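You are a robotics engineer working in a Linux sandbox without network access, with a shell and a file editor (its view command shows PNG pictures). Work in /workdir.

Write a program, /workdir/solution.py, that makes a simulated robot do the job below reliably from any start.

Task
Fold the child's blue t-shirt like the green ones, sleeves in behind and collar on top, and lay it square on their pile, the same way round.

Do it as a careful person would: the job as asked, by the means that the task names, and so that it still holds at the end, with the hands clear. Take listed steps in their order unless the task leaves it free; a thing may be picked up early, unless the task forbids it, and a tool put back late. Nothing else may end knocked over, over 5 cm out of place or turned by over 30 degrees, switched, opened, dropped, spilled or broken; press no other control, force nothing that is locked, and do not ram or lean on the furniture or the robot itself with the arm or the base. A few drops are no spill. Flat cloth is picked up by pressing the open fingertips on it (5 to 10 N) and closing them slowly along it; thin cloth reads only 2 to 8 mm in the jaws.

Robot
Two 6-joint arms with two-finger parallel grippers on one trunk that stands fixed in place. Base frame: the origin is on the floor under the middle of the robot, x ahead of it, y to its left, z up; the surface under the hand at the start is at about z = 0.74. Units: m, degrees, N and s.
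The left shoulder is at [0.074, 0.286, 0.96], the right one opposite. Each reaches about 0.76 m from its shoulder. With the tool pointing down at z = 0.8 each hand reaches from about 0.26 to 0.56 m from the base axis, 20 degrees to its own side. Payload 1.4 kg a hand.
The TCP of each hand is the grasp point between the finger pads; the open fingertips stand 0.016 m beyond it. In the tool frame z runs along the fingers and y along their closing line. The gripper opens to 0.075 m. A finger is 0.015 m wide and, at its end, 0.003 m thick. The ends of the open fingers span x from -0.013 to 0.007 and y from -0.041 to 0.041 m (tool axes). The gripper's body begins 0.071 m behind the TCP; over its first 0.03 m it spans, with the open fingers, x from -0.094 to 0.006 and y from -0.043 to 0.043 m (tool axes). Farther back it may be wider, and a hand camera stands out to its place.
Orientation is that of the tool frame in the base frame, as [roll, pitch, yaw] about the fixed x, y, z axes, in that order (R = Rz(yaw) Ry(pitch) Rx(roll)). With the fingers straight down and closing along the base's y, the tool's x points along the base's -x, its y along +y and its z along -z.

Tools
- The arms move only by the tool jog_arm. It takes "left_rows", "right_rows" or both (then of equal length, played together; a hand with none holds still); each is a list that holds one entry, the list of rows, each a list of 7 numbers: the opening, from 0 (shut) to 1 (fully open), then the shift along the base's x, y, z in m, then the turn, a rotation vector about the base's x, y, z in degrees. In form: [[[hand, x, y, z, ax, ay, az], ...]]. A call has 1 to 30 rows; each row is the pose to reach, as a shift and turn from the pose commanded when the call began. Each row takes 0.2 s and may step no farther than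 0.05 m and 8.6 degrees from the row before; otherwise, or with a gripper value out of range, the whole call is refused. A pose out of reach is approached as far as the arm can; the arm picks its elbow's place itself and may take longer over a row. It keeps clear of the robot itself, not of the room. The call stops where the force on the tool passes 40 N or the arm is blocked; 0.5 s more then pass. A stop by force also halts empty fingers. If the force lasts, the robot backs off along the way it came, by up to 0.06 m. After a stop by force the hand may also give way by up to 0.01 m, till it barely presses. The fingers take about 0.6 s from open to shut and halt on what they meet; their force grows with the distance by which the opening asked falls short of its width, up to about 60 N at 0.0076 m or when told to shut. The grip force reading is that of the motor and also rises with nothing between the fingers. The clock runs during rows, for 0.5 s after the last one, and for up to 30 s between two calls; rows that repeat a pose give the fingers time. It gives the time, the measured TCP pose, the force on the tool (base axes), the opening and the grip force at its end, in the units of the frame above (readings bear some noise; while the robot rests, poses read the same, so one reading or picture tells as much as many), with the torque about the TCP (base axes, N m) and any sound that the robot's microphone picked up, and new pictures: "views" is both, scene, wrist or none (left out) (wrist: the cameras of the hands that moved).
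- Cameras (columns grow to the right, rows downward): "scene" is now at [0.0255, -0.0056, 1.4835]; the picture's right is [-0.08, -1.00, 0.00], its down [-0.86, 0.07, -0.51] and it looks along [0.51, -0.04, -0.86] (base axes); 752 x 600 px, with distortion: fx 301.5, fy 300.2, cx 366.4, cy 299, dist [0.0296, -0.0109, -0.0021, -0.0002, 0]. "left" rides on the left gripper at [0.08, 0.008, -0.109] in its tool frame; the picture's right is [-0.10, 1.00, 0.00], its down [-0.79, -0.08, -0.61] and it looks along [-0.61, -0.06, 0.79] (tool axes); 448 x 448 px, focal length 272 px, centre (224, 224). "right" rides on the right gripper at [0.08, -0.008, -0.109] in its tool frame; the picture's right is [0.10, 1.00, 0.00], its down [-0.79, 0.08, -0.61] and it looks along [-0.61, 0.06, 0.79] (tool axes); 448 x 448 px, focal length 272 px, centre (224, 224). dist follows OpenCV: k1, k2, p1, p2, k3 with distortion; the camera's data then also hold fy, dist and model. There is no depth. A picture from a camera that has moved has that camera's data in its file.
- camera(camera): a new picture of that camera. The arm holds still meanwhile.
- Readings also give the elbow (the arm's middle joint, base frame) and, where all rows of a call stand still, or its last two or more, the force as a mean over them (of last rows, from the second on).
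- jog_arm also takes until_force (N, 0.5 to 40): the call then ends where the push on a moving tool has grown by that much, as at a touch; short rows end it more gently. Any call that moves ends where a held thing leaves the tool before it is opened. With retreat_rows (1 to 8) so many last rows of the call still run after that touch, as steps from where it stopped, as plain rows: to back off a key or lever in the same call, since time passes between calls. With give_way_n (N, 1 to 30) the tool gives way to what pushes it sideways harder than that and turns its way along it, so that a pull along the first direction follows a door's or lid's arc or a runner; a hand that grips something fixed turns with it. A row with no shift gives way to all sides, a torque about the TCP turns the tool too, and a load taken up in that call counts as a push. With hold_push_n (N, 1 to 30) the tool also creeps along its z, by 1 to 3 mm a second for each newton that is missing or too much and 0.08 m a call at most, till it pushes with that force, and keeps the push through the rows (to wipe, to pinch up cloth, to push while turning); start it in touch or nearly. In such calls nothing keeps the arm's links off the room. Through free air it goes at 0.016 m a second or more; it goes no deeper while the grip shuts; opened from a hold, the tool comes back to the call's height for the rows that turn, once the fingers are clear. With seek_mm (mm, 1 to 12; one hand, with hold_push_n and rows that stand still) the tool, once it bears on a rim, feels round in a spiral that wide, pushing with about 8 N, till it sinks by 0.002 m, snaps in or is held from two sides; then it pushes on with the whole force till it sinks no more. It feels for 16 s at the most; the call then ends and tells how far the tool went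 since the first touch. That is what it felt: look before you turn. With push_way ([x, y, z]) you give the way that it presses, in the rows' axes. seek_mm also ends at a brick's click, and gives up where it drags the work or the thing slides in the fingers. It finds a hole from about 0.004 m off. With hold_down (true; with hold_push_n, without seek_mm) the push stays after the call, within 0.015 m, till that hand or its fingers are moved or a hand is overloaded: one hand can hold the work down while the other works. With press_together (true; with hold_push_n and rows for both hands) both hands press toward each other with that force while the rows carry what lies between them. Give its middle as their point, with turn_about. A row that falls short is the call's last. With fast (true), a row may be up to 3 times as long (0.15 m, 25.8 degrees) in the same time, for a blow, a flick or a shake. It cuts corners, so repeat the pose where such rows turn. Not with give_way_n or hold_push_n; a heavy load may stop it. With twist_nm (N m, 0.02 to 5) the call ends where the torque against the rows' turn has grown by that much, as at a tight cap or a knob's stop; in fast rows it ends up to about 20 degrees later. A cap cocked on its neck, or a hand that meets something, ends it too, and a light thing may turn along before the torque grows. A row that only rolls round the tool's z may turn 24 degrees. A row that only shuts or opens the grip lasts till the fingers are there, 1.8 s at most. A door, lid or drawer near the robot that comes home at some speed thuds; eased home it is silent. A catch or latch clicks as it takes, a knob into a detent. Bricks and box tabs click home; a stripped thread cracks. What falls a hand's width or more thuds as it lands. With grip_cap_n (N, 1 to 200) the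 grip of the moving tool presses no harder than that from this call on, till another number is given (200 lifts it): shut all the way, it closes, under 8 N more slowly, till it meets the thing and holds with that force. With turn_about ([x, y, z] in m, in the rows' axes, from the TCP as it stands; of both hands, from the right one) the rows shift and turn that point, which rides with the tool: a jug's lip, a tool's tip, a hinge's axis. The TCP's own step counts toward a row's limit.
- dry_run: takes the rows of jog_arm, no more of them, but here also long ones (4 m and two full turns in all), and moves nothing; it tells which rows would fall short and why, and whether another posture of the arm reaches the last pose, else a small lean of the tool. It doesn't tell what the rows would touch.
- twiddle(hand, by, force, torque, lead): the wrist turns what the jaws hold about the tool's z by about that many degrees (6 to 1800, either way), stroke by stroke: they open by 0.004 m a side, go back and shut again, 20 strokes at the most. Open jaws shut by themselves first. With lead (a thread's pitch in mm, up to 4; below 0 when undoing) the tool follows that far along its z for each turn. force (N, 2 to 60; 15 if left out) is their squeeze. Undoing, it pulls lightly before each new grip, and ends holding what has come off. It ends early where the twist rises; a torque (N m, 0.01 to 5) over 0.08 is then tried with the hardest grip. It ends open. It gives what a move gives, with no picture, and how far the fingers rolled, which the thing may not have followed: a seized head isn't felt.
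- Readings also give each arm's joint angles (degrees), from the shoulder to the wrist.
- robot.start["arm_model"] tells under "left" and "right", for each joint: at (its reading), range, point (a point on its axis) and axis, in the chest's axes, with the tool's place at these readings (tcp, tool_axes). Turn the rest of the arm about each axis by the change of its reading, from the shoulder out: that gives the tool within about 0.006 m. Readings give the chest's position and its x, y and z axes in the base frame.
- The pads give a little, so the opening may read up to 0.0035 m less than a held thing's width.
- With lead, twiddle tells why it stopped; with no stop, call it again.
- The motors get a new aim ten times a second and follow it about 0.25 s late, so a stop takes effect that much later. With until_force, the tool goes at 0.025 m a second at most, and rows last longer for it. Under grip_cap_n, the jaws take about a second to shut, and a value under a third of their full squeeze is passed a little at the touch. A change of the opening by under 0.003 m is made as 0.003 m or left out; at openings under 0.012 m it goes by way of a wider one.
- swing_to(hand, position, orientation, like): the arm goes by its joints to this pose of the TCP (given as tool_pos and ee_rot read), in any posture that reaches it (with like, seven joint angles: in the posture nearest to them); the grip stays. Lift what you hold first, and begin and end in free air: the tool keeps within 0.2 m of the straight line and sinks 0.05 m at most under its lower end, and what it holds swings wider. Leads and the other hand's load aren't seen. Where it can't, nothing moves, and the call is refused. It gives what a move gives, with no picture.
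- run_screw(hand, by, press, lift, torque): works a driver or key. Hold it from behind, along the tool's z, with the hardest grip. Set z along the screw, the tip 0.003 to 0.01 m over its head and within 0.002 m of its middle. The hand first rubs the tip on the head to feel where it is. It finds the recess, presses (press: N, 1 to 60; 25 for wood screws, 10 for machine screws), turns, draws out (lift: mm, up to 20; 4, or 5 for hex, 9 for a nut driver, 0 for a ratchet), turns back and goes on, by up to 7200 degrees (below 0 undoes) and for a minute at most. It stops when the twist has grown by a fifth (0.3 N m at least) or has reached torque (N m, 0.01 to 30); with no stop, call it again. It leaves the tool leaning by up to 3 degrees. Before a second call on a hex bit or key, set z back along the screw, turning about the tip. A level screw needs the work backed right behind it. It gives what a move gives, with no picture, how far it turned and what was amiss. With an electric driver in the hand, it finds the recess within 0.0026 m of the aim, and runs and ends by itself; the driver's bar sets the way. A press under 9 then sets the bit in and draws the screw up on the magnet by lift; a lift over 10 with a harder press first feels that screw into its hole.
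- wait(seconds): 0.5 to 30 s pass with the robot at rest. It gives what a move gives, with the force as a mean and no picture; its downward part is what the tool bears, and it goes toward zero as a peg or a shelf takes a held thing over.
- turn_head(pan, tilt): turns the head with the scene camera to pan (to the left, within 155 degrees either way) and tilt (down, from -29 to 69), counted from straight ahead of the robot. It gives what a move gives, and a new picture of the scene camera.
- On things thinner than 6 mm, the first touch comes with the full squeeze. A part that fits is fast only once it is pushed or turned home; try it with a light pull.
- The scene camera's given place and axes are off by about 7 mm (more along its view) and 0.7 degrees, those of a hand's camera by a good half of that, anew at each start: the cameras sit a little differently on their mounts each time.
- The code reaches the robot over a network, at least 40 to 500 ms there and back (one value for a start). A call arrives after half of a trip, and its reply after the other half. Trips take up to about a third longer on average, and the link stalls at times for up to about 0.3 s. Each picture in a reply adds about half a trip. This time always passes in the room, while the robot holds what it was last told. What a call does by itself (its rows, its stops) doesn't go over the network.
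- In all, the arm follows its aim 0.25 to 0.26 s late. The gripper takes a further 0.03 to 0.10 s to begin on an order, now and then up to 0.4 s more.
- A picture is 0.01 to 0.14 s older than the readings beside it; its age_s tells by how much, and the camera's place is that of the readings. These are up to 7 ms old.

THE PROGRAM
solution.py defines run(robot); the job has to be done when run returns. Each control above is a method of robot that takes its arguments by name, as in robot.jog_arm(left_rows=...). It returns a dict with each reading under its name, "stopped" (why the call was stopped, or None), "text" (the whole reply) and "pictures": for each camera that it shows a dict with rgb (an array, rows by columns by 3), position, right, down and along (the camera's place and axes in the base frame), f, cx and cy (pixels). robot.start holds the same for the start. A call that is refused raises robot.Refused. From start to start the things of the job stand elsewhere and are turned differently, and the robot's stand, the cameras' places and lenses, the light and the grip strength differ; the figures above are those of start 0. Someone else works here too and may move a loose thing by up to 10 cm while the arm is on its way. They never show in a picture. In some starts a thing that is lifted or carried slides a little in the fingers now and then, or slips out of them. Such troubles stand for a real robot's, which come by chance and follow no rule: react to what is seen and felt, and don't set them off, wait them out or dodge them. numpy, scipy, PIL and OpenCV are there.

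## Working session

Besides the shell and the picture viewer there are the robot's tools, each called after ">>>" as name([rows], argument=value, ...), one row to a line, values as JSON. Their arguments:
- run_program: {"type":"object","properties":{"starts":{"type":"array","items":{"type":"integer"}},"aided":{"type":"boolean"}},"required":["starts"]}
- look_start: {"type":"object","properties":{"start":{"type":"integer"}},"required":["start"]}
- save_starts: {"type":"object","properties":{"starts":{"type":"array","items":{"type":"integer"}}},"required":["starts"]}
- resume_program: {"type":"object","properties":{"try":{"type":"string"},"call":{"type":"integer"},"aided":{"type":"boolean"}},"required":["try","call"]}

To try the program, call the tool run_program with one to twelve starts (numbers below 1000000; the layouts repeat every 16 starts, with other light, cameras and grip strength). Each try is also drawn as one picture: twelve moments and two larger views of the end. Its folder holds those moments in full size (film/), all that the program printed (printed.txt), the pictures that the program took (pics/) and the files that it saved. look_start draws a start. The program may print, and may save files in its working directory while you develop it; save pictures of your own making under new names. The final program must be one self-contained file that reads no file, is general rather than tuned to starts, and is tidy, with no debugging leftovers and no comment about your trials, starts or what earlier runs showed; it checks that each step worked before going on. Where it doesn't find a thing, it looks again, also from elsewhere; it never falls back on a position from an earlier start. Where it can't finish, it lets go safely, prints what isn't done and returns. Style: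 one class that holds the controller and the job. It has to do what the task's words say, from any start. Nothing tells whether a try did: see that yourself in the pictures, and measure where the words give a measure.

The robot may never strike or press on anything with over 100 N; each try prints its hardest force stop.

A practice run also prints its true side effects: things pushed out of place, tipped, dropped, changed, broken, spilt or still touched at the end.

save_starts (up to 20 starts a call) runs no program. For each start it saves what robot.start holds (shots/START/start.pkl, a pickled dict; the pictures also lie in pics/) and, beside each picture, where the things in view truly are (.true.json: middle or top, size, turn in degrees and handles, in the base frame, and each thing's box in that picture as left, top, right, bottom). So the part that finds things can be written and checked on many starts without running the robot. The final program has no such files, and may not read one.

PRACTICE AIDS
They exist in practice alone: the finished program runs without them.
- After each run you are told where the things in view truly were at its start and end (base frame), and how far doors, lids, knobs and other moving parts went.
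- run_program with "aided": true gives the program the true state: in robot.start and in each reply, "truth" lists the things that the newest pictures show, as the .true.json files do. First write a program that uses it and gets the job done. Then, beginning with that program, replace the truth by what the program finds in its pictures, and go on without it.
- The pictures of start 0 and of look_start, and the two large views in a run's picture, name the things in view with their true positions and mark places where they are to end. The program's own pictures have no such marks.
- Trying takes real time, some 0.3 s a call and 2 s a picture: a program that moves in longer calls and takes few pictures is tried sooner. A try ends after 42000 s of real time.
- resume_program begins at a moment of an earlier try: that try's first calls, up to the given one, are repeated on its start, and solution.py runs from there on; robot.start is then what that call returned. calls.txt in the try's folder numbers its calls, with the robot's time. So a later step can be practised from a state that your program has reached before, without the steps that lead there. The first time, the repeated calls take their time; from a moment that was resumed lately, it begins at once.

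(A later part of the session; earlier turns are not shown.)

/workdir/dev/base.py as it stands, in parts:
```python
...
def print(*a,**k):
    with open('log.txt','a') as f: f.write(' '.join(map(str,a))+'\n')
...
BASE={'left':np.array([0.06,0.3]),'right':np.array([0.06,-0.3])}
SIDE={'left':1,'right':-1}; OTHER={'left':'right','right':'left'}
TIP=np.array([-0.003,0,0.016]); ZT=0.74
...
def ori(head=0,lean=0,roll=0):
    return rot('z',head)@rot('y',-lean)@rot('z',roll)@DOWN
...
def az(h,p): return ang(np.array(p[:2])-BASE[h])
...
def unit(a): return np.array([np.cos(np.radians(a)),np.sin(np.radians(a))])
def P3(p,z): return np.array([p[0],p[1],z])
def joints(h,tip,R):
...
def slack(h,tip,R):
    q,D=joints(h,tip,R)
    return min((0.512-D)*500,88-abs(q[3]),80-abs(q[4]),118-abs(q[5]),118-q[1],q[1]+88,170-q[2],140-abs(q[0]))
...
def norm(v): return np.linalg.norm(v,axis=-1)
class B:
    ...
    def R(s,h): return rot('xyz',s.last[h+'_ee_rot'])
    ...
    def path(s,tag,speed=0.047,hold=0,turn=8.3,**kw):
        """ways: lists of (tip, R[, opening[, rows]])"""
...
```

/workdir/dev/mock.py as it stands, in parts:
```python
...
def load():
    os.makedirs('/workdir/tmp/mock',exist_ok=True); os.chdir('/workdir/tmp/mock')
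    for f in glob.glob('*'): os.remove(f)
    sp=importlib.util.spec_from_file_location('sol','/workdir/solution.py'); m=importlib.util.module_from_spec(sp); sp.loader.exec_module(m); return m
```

View /workdir/tmp/r.png

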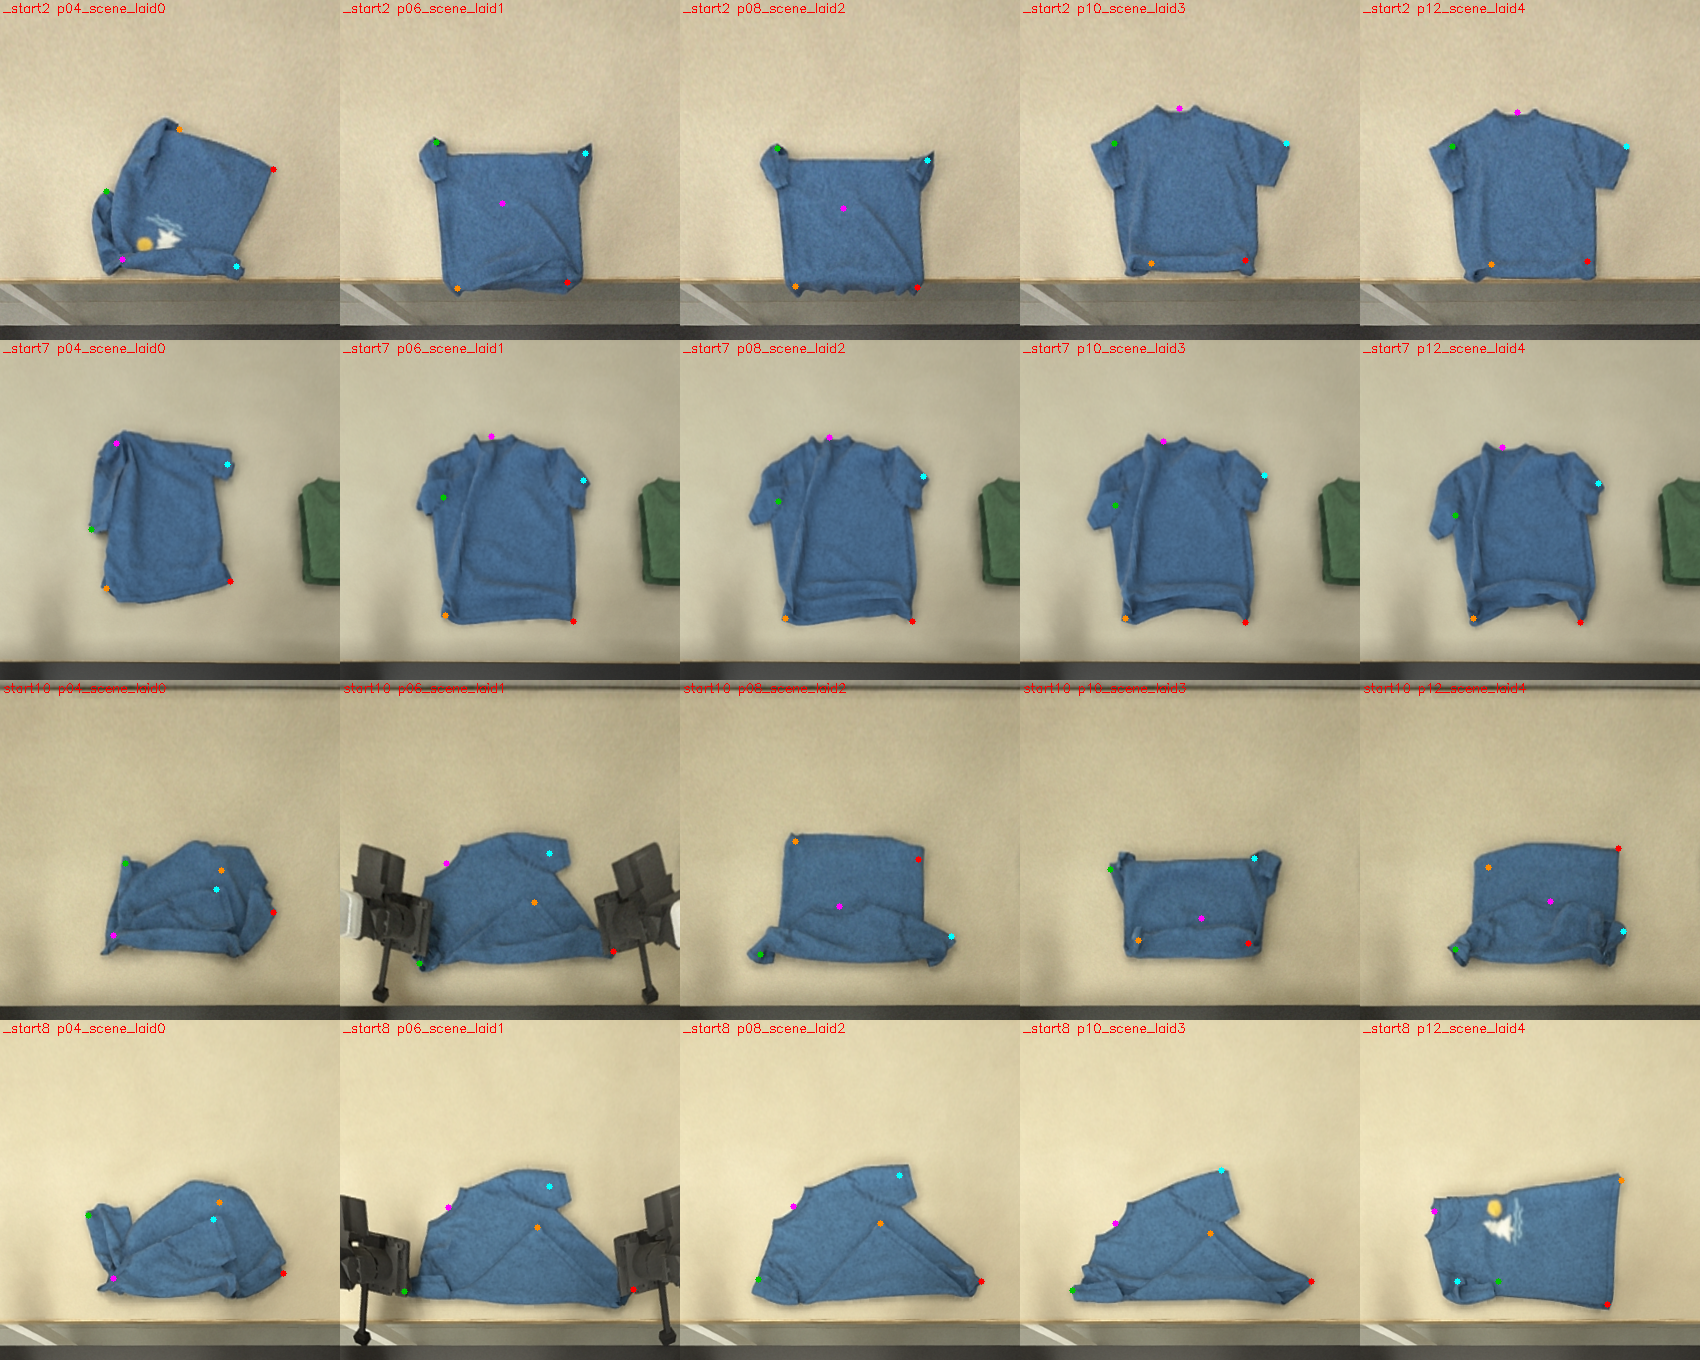

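```bash
cd /workdir; A=""; for s in 4 12 14 6; do A="$A top:runs/007_start$s/p*laid*"; done; for s in 0 3 9 11; do A="$A top:runs/007_start$s/p*laid0*"; done;  set -f; python3 dev/viz.py 5 300 $A; set +f; cp tmp/r.png tmp/r2.png; python3 dev/viz.py 2 750 'top:runs/007_start2/p10*' 'top:runs/007_start8/p10*'; grep -h '^cal ' runs/007_*/log.txt | grep -v wall | cut -c1-210; grep -E 'gap|taut|pinch|drag|release' runs/007_start2/log.txt | cut -c1-170 | sed -n '8,24p'
```

```text
cal [-2.719  3.617 -4.207 -0.942 12.843 -7.182  1.941 -0.347  0.797 -1.392 -0.297 -0.456] [ 0.432  0.896 -0.064  0.276 -0.42  -0.198  0.872  0.703  0.236 -0.106 -1.152 -1.145]
cal [-2.413 -3.784  2.551  4.369 -1.329  0.471  0.117  2.288 -0.558  0.32  -1.513  0.349] [-1.23  -0.214  0.472 -0.297  1.307  0.299 -0.198  0.037  0.03  -0.37  -0.271  0.544]
cal [ 5.961  6.183 -4.063 -8.059 -0.111 -2.365 -1.439 -1.132  0.767  0.393  0.073 -0.437] [ 1.329  1.536  0.195 -0.195 -2.084 -1.097  0.707 -0.192  0.066 -0.277 -0.68   0.404]
cal [-12.809   0.726   8.062   4.796   3.396   4.331   1.948  -1.297  -0.41   -0.117   1.155  -0.162] [-0.239 -1.141  1.086 -0.471 -1.212  2.624 -0.618 -0.299 -0.587 -0.296  1.907  0.438]
cal [ -0.038  13.536  -5.799   0.888   8.14  -13.145   0.825  -1.431   0.821  -0.818  -0.396  -0.369] [ 2.186  0.95   0.249 -0.161 -4.77  -0.179  0.696 -0.186  0.139  0.007 -0.858 -0.132]
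cal [-5.895  2.91  -0.401  2.278  6.027 -8.622 -0.38   1.916 -0.018  1.415 -2.552  0.051] [ 0.178 -0.079  0.066 -0.192  0.326  0.134  0.818  0.103 -0.351 -0.051 -1.183  0.336]
cal [ -4.578   4.865  -8.07    3.684  12.854 -10.826   0.664  -0.318   0.591   0.139  -0.529  -0.014] [ 0.526 -0.116  0.751 -0.054 -1.475  0.548  0.305  0.079  0.187  0.129 -0.629 -0.158]
cal [ -3.53  -11.901  -5.857  -0.747   9.807  10.013   0.931  -1.095  -0.278  -0.292   3.083   0.73 ] [-0.482 -0.056 -0.319 -0.13   0.402  0.298 -0.958  0.206 -0.352 -0.013  5.34   0.001]
cal [  5.117 -12.753  -2.086   1.2    -4.15   11.987   1.086   1.316  -0.51   -2.064   0.447   0.684] [-1.641 -0.217  0.219 -0.095  1.599  0.363 -0.847  0.298 -1.013  0.788  2.849 -1.403]
cal [-2.004  1.983  7.636 -0.496 -0.901 -7.293  1.411 -4.727 -0.071 -1.024  4.042 -0.479] [ 0.723  0.219  0.31  -0.817 -3.607  0.789  0.032 -0.11   0.31   0.152  0.522 -0.403]
cal [  6.052   0.176 -12.797   5.314   4.45   12.232  -1.086  -1.689  -0.066   0.048   1.653   0.856] [ 0.065  0.423 -0.338 -0.008 -0.191 -0.653 -0.774  0.525 -0.649  0.062  2.81  -0.224]
cal [ -6.716  23.039   4.546   1.92   -3.768 -10.851   2.481   0.261   0.709  -1.205  -2.695  -1.089] [ 1.122  0.17   1.218 -0.336 -3.083  0.895  1.043 -5.886  0.129 -0.52  -2.321  2.409]
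   gap 0.245 0.247
   gap 0.29 0.279
   gap 0.335 0.304
drag t=75.0 wall=798 | l [0.321 0.16  0.772] e[ 21 -10   7] F[ 4 -2 -1] w2.5 | r [ 0.317 -0.121  0.773] e[17  8  8] F[ 2  2 -1] w2.8
release t=79.2 wall=836 | l [0.215 0.549 0.983] e[15 -1  3] F[2 1 1] w37.4 | r [ 0.214 -0.553  0.985] e[14 -3  5] F[-1  3 -2] w37.7
pinch t=86.6 wall=879 | l [0.275 0.139 0.736] e[-2  5  4] F[0 0 0] w0.0 | r [ 0.265 -0.093  0.733] e[0 0 2] F[-1 -1  1] w0.0
   gap 0.258 0.258
drag t=94.8 wall=912 | l [0.313 0.152 0.772] e[13  3  7] F[ 3  0 -2] w0.0 | r [ 0.313 -0.11   0.768] e[13 -1  3] F[2 0 0] w0.0
release t=98.9 wall=916 | l [0.214 0.551 0.985] e[14  1  5] F[-3 -5 -3] w38.0 | r [ 0.213 -0.548  0.987] e[13  2  7] F[-3  6 -4] w38.0
pinch t=115.5 wall=1115 | l [0.293 0.133 0.742] e[13 -2 11] F[-1  0  4] w3.5 | r [ 0.291 -0.107  0.743] e[16  4 12] F[1 1 4] w3.2
   gap 0.276 0.258
drag t=123.8 wall=1239 | l [0.315 0.14  0.772] e[15 -6  7] F[ 4 -2 -2] w3.4 | r [ 0.318 -0.099  0.771] e[18  7  6] F[-1  1 -2] w3.2
release t=128.3 wall=1261 | l [0.212 0.549 0.987] e[12 -1  7] F[-4 -4 -4] w37.3 | r [ 0.213 -0.551  0.987] e[13 -1  7] F[-2  6 -4] w37.2
pinch t=132.8 wall=1266 STOP=stopped in row 18 (left hand): the arm was blocked (arm near the other arm); the commanded pose is now the measured one | l [0.312 0.136 0.85
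   gap 0.229 0.228
drag t=140.2 wall=1277 | l [0.313 0.136 0.77 ] e[13  1  5] F[-2  3  0] w0.0 | r [ 0.314 -0.094  0.768] e[14  1  3] F[2 1 0] w0.0
release t=144.6 wall=1297 | l [0.21  0.55  0.988] e[10  0  8] F[-1 -2 -2] w38.0 | r [ 0.217 -0.55   0.986] e[17  0  6] F[ 2 -4  2] w38.0
```

View /workdir/tmp/r2.png

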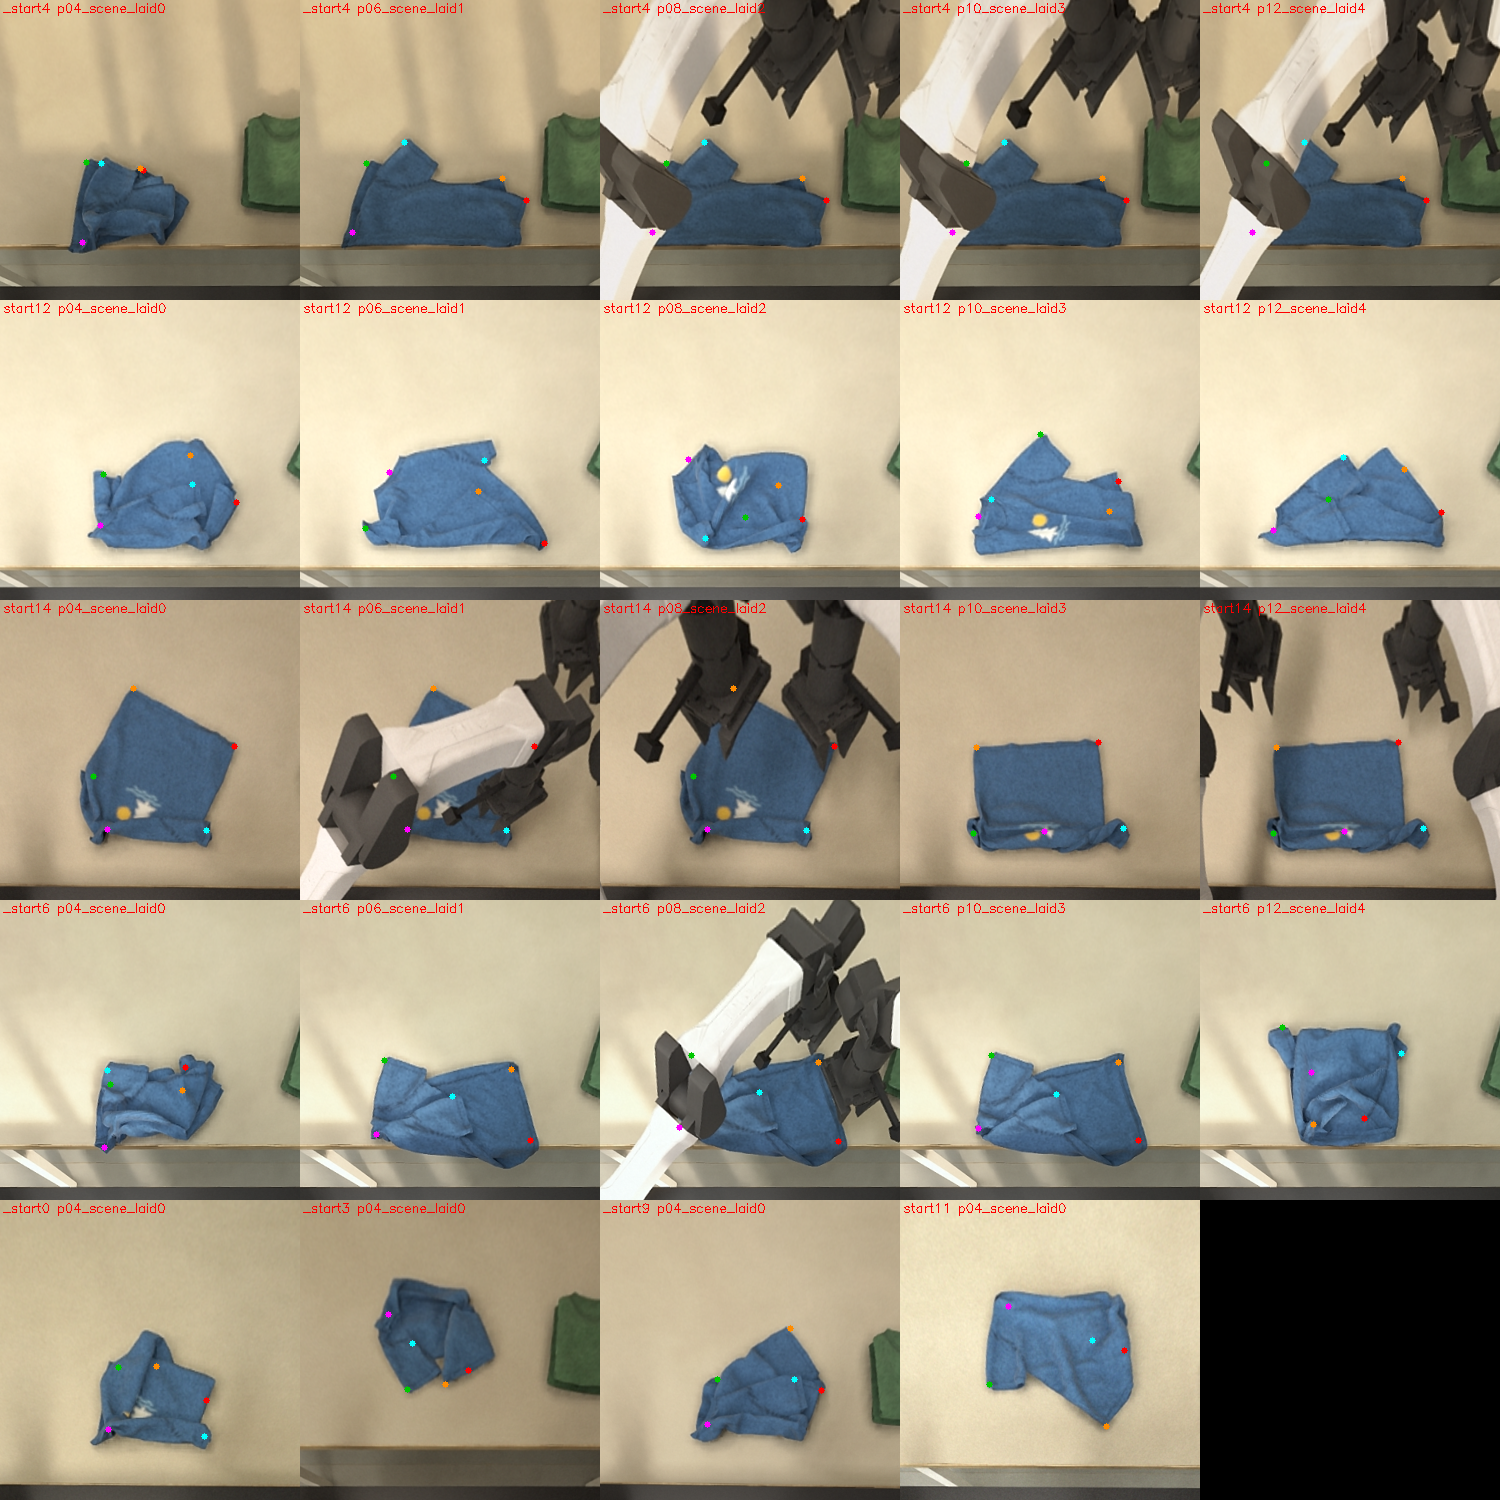

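View /workdir/tmp/r.png

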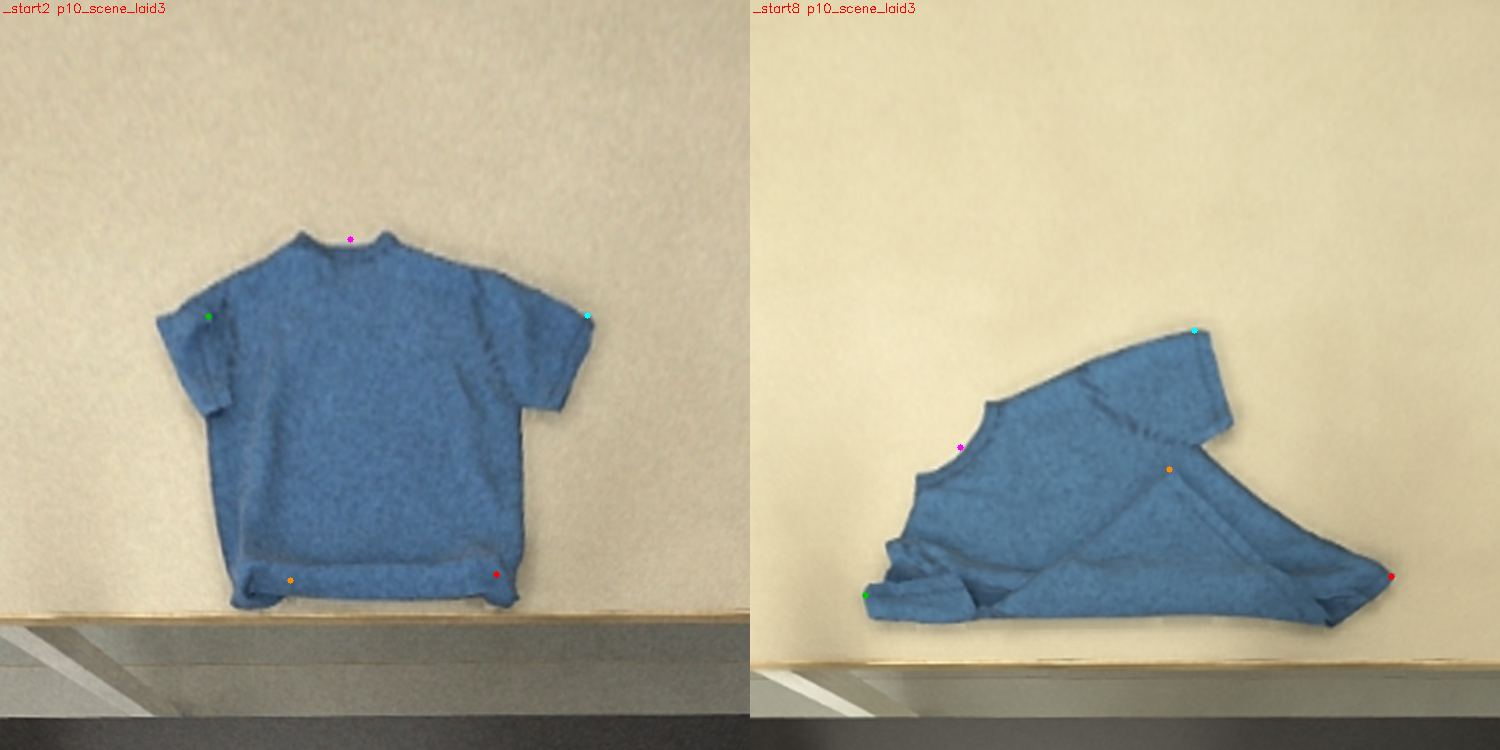

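```bash
cd /workdir; cat >> dev/base.py <<'E'
HAND=np.array([[-0.004,0,0.004,0.018],[-0.02,0,-0.04,0.04],[-0.044,0,-0.085,0.06],[-0.044,0,-0.13,0.035],[-0.044,0,-0.166,0.04],[0.085,0,-0.112,0.025],[0.04,0,-0.12,0.012]])
def balls(h,tip,R):
    q,D=joints(h,tip,R); u=P3(unit(q[0]),0); up=np.array([0,0,1.]); dirn=lambda a:u*np.sin(np.radians(a))+up*np.cos(np.radians(a))
    S=P3(BASE[h],0.96)+0.02*u; E=S+0.264*dirn(q[1]); F=E+0.06*dirn(q[1]+q[2]-90); P5=F+0.245*dirn(q[1]+q[2])
    C=tip+(HAND[:,:3]-TIP)@R.T; J6=C[4]+0.045*dirn(q[1]+q[2]+q[3]-90)
    arm=[(J6,0.04),(P5,0.048)]+[(P5+(F-P5)*k/4,0.04) for k in (1,2,3,4)]+[(E,0.05),((E+S)/2,0.04)]
    return np.r_[np.c_[C,HAND[:,3]],[[*c,r] for c,r in arm]]
def gap(a,b): return (norm(a[:,None,:3]-b[None,:,:3])-a[:,None,3]-b[None,:,3]).min()
def bodygap(a):
    d=np.abs(a[:9,:3]-[0,0,0.87])-[0.15,0.41,0.015]
    return (norm(np.maximum(d,0))-a[:9,3]).min()
E
cat > dev/e6.py <<'E'
def run(robot):
    b=B(robot); rng=np.random.default_rng(int(robot.start['left_joint angles'][0]*10)%1000+1000)
    b.path('park',**{h:[(np.array([0.36,0.3*SIDE[h],0.9]),ori(0,0))] for h in BASE})
    def row(h,t,R,o): 
        p0,R0=b.cmd[h]; return [[[o,*map(float,(t-R@TIP)-(p0-R0@TIP)),*map(float,Rot.from_matrix(R@R0.T).as_rotvec(degrees=True))]]]
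    def sample(h,lo,hi):
        while 1:
            t=rng.uniform(lo,hi); R=ori(az(h,t)+rng.uniform(-70,70),rng.uniform(0,42 if t[2]<0.85 else 70))
            if slack(h,t,R)>5: return t,R
    out=[]
    while len(out)<110:
        z=rng.choice([0.75,0.75,0.8,0.95,1.15]); P={h:sample(h,[0.3,-0.2,z],[0.66,0.2,z+0.01]) for h in BASE}
        A={h:balls(h,*P[h]) for h in BASE}; g=gap(A['left'],A['right'])
        if not -0.03<g<0.05 or min(bodygap(a) for a in A.values())<0.04 or P['left'][0][1]-P['right'][0][1]<-0.05: continue
        r=robot.dry_run(**{h+'_rows':row(h,*P[h],0.6) for h in BASE}); out.append(('two',g,P,r['text']))
    while len(out)<170:
        P=sample('right',[0.15,-0.5,0.75],[0.35,0.15,1.0]); g=bodygap(balls('right',*P))
        if not -0.03<g<0.06: continue
        r=robot.dry_run(right_rows=row('right',*P,0.6)); out.append(('body',g,P,r['text']))
    pickle.dump(out,open('probe.pkl','wb')); print(r)
E
cat dev/base.py dev/e6.py > solution.py
```

```text
(no output)
```

>>> run_program(starts=[0,9], aided=true)

```text
start 0: the program ran to its end; ended at 11 s after 171 calls; force stops 0; side effects: none; picture: runs/008_start0/film.png
truly, at the start (base frame, m): blue t-shirt middle [0.461, -0.023, 0.766], its own corners (two of the hem, then the upper outer ends) [[0.478, -0.031, 0.741], [0.449, 0.029, 0.741], [0.431, 0.067, 0.745], [0.52, -0.102, 0.741]], the middle of its top edge [0.471, 0.092, 0.741], 24% lying open; folded green t-shirt middle [0.497, -0.509, 0.771], turned -76.0 degrees; folded green t-shirt middle [0.496, -0.5, 0.75], turned -78.0 degrees
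truly, at the end (base frame, m): blue t-shirt middle [0.461, -0.023, 0.766], its own corners (two of the hem, then the upper outer ends) [[0.478, -0.031, 0.741], [0.449, 0.029, 0.741], [0.431, 0.067, 0.745], [0.52, -0.102, 0.741]], the middle of its top edge [0.471, 0.092, 0.741], 24% lying open; folded green t-shirt middle [0.497, -0.509, 0.771], turned -76.0 degrees; folded green t-shirt middle [0.496, -0.5, 0.75], turned -78.0 degrees

start 9: the program ran to its end; ended at 45 s after 171 calls; force stops 0; side effects: none; picture: runs/008_start9/film.png
truly, at the start (base frame, m): blue t-shirt middle [0.454, -0.022, 0.766], its own corners (two of the hem, then the upper outer ends) [[0.472, -0.027, 0.741], [0.432, 0.027, 0.741], [0.407, 0.06, 0.745], [0.527, -0.089, 0.741]], the middle of its top edge [0.442, 0.092, 0.741], 24% lying open; folded green t-shirt middle [0.462, -0.37, 0.771], turned -86.0 degrees; folded green t-shirt middle [0.462, -0.365, 0.75], turned -89.0 degrees
truly, at the end (base frame, m): blue t-shirt middle [0.454, -0.022, 0.766], its own corners (two of the hem, then the upper outer ends) [[0.472, -0.027, 0.741], [0.432, 0.027, 0.741], [0.407, 0.06, 0.745], [0.527, -0.089, 0.741]], the middle of its top edge [0.442, 0.092, 0.741], 24% lying open; folded green t-shirt middle [0.462, -0.37, 0.771], turned -86.0 degrees; folded green t-shirt middle [0.462, -0.365, 0.75], turned -89.0 degrees
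```

```bash
cd /workdir; tail -1 runs/008_start0/log.txt | cut -c1-600; cat > tmp/a.py <<'E'
import pickle,re,collections,numpy as np
o=sum([pickle.load(open(f'runs/008_start{s}/probe.pkl','rb')) for s in (0,9)],[])
print(collections.Counter(re.sub(r'[-\d.]+','#',x[3])[:200] for x in o).most_common(6))
for k in('two','body'):
    for lo in np.arange(-0.03,0.06,0.01):
        s=[x for x in o if x[0]==k and lo<=x[1]<lo+0.01]; print(k,round(lo,2),sum('meet' in x[3] for x in s),len(s))
E
python3 tmp/a.py
```

```text
{'stopped': None, 'text': 'every row is in reach', 'every row is in reach': '', 'truth': [{'name': 'blue t-shirt', 'centre': [0.461, -0.023, 0.766], 'corners': [[0.391, -0.095, 0.771], [0.552, -0.123, 0.747], [0.505, 0.083, 0.748], [0.353, 0.023, 0.745]], 'top_z': 0.813, 'own_corners': [[0.478, -0.031, 0.741], [0.449, 0.029, 0.741], [0.431, 0.067, 0.745], [0.52, -0.102, 0.741]], 'lies_open': 0.24, 'neck': [0.471, 0.092, 0.741]}, {'name': 'folded green t-shirt', 'centre': [0.497, -0.509, 0.771], 'size': [0.189, 0.229, 0.021], 'yaw': -76.0, 'tilt': 0, 'foot_top_z': [0.761, 0.782]}, {'name': 'fol
[('every row is in reach', 267), ('left hand would fall short: row # (row #: the arm would meet the other arm; short by # m and # degrees; another posture of the arm reaches the last pose)\nright hand would fall short: row # (row #: the', 26), ("right hand would fall short: row # (row #: the arm would meet the robot's body; short by # m and # degrees; no clear posture reaches the last pose from here; it does with the tool turned by [#, #, #] ", 23), ("right hand would fall short: row # (row #: the arm would meet the robot's body; short by # m and # degrees; no clear posture reaches the last pose from here)", 16), ('left hand would fall short: row # (row #: the arm would meet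 the other arm; short by # m and # degrees; another posture of the arm reaches the last pose)', 5), ('right hand would fall short: row # (row #: the arm would meet the other arm; short by # m and # degrees; another posture of the arm reaches the last pose)', 3)]
two -0.03 13 21
two -0.02 13 26
two -0.01 3 25
two 0.0 4 29
two 0.01 0 23
two 0.02 1 38
two 0.03 0 25
two 0.04 0 33
two 0.05 0 0
body -0.03 10 17
body -0.02 10 15
body -0.01 6 13
body 0.0 5 19
body 0.01 2 9
body 0.02 2 7
body 0.03 2 12
body 0.04 0 9
body 0.05 2 19
```

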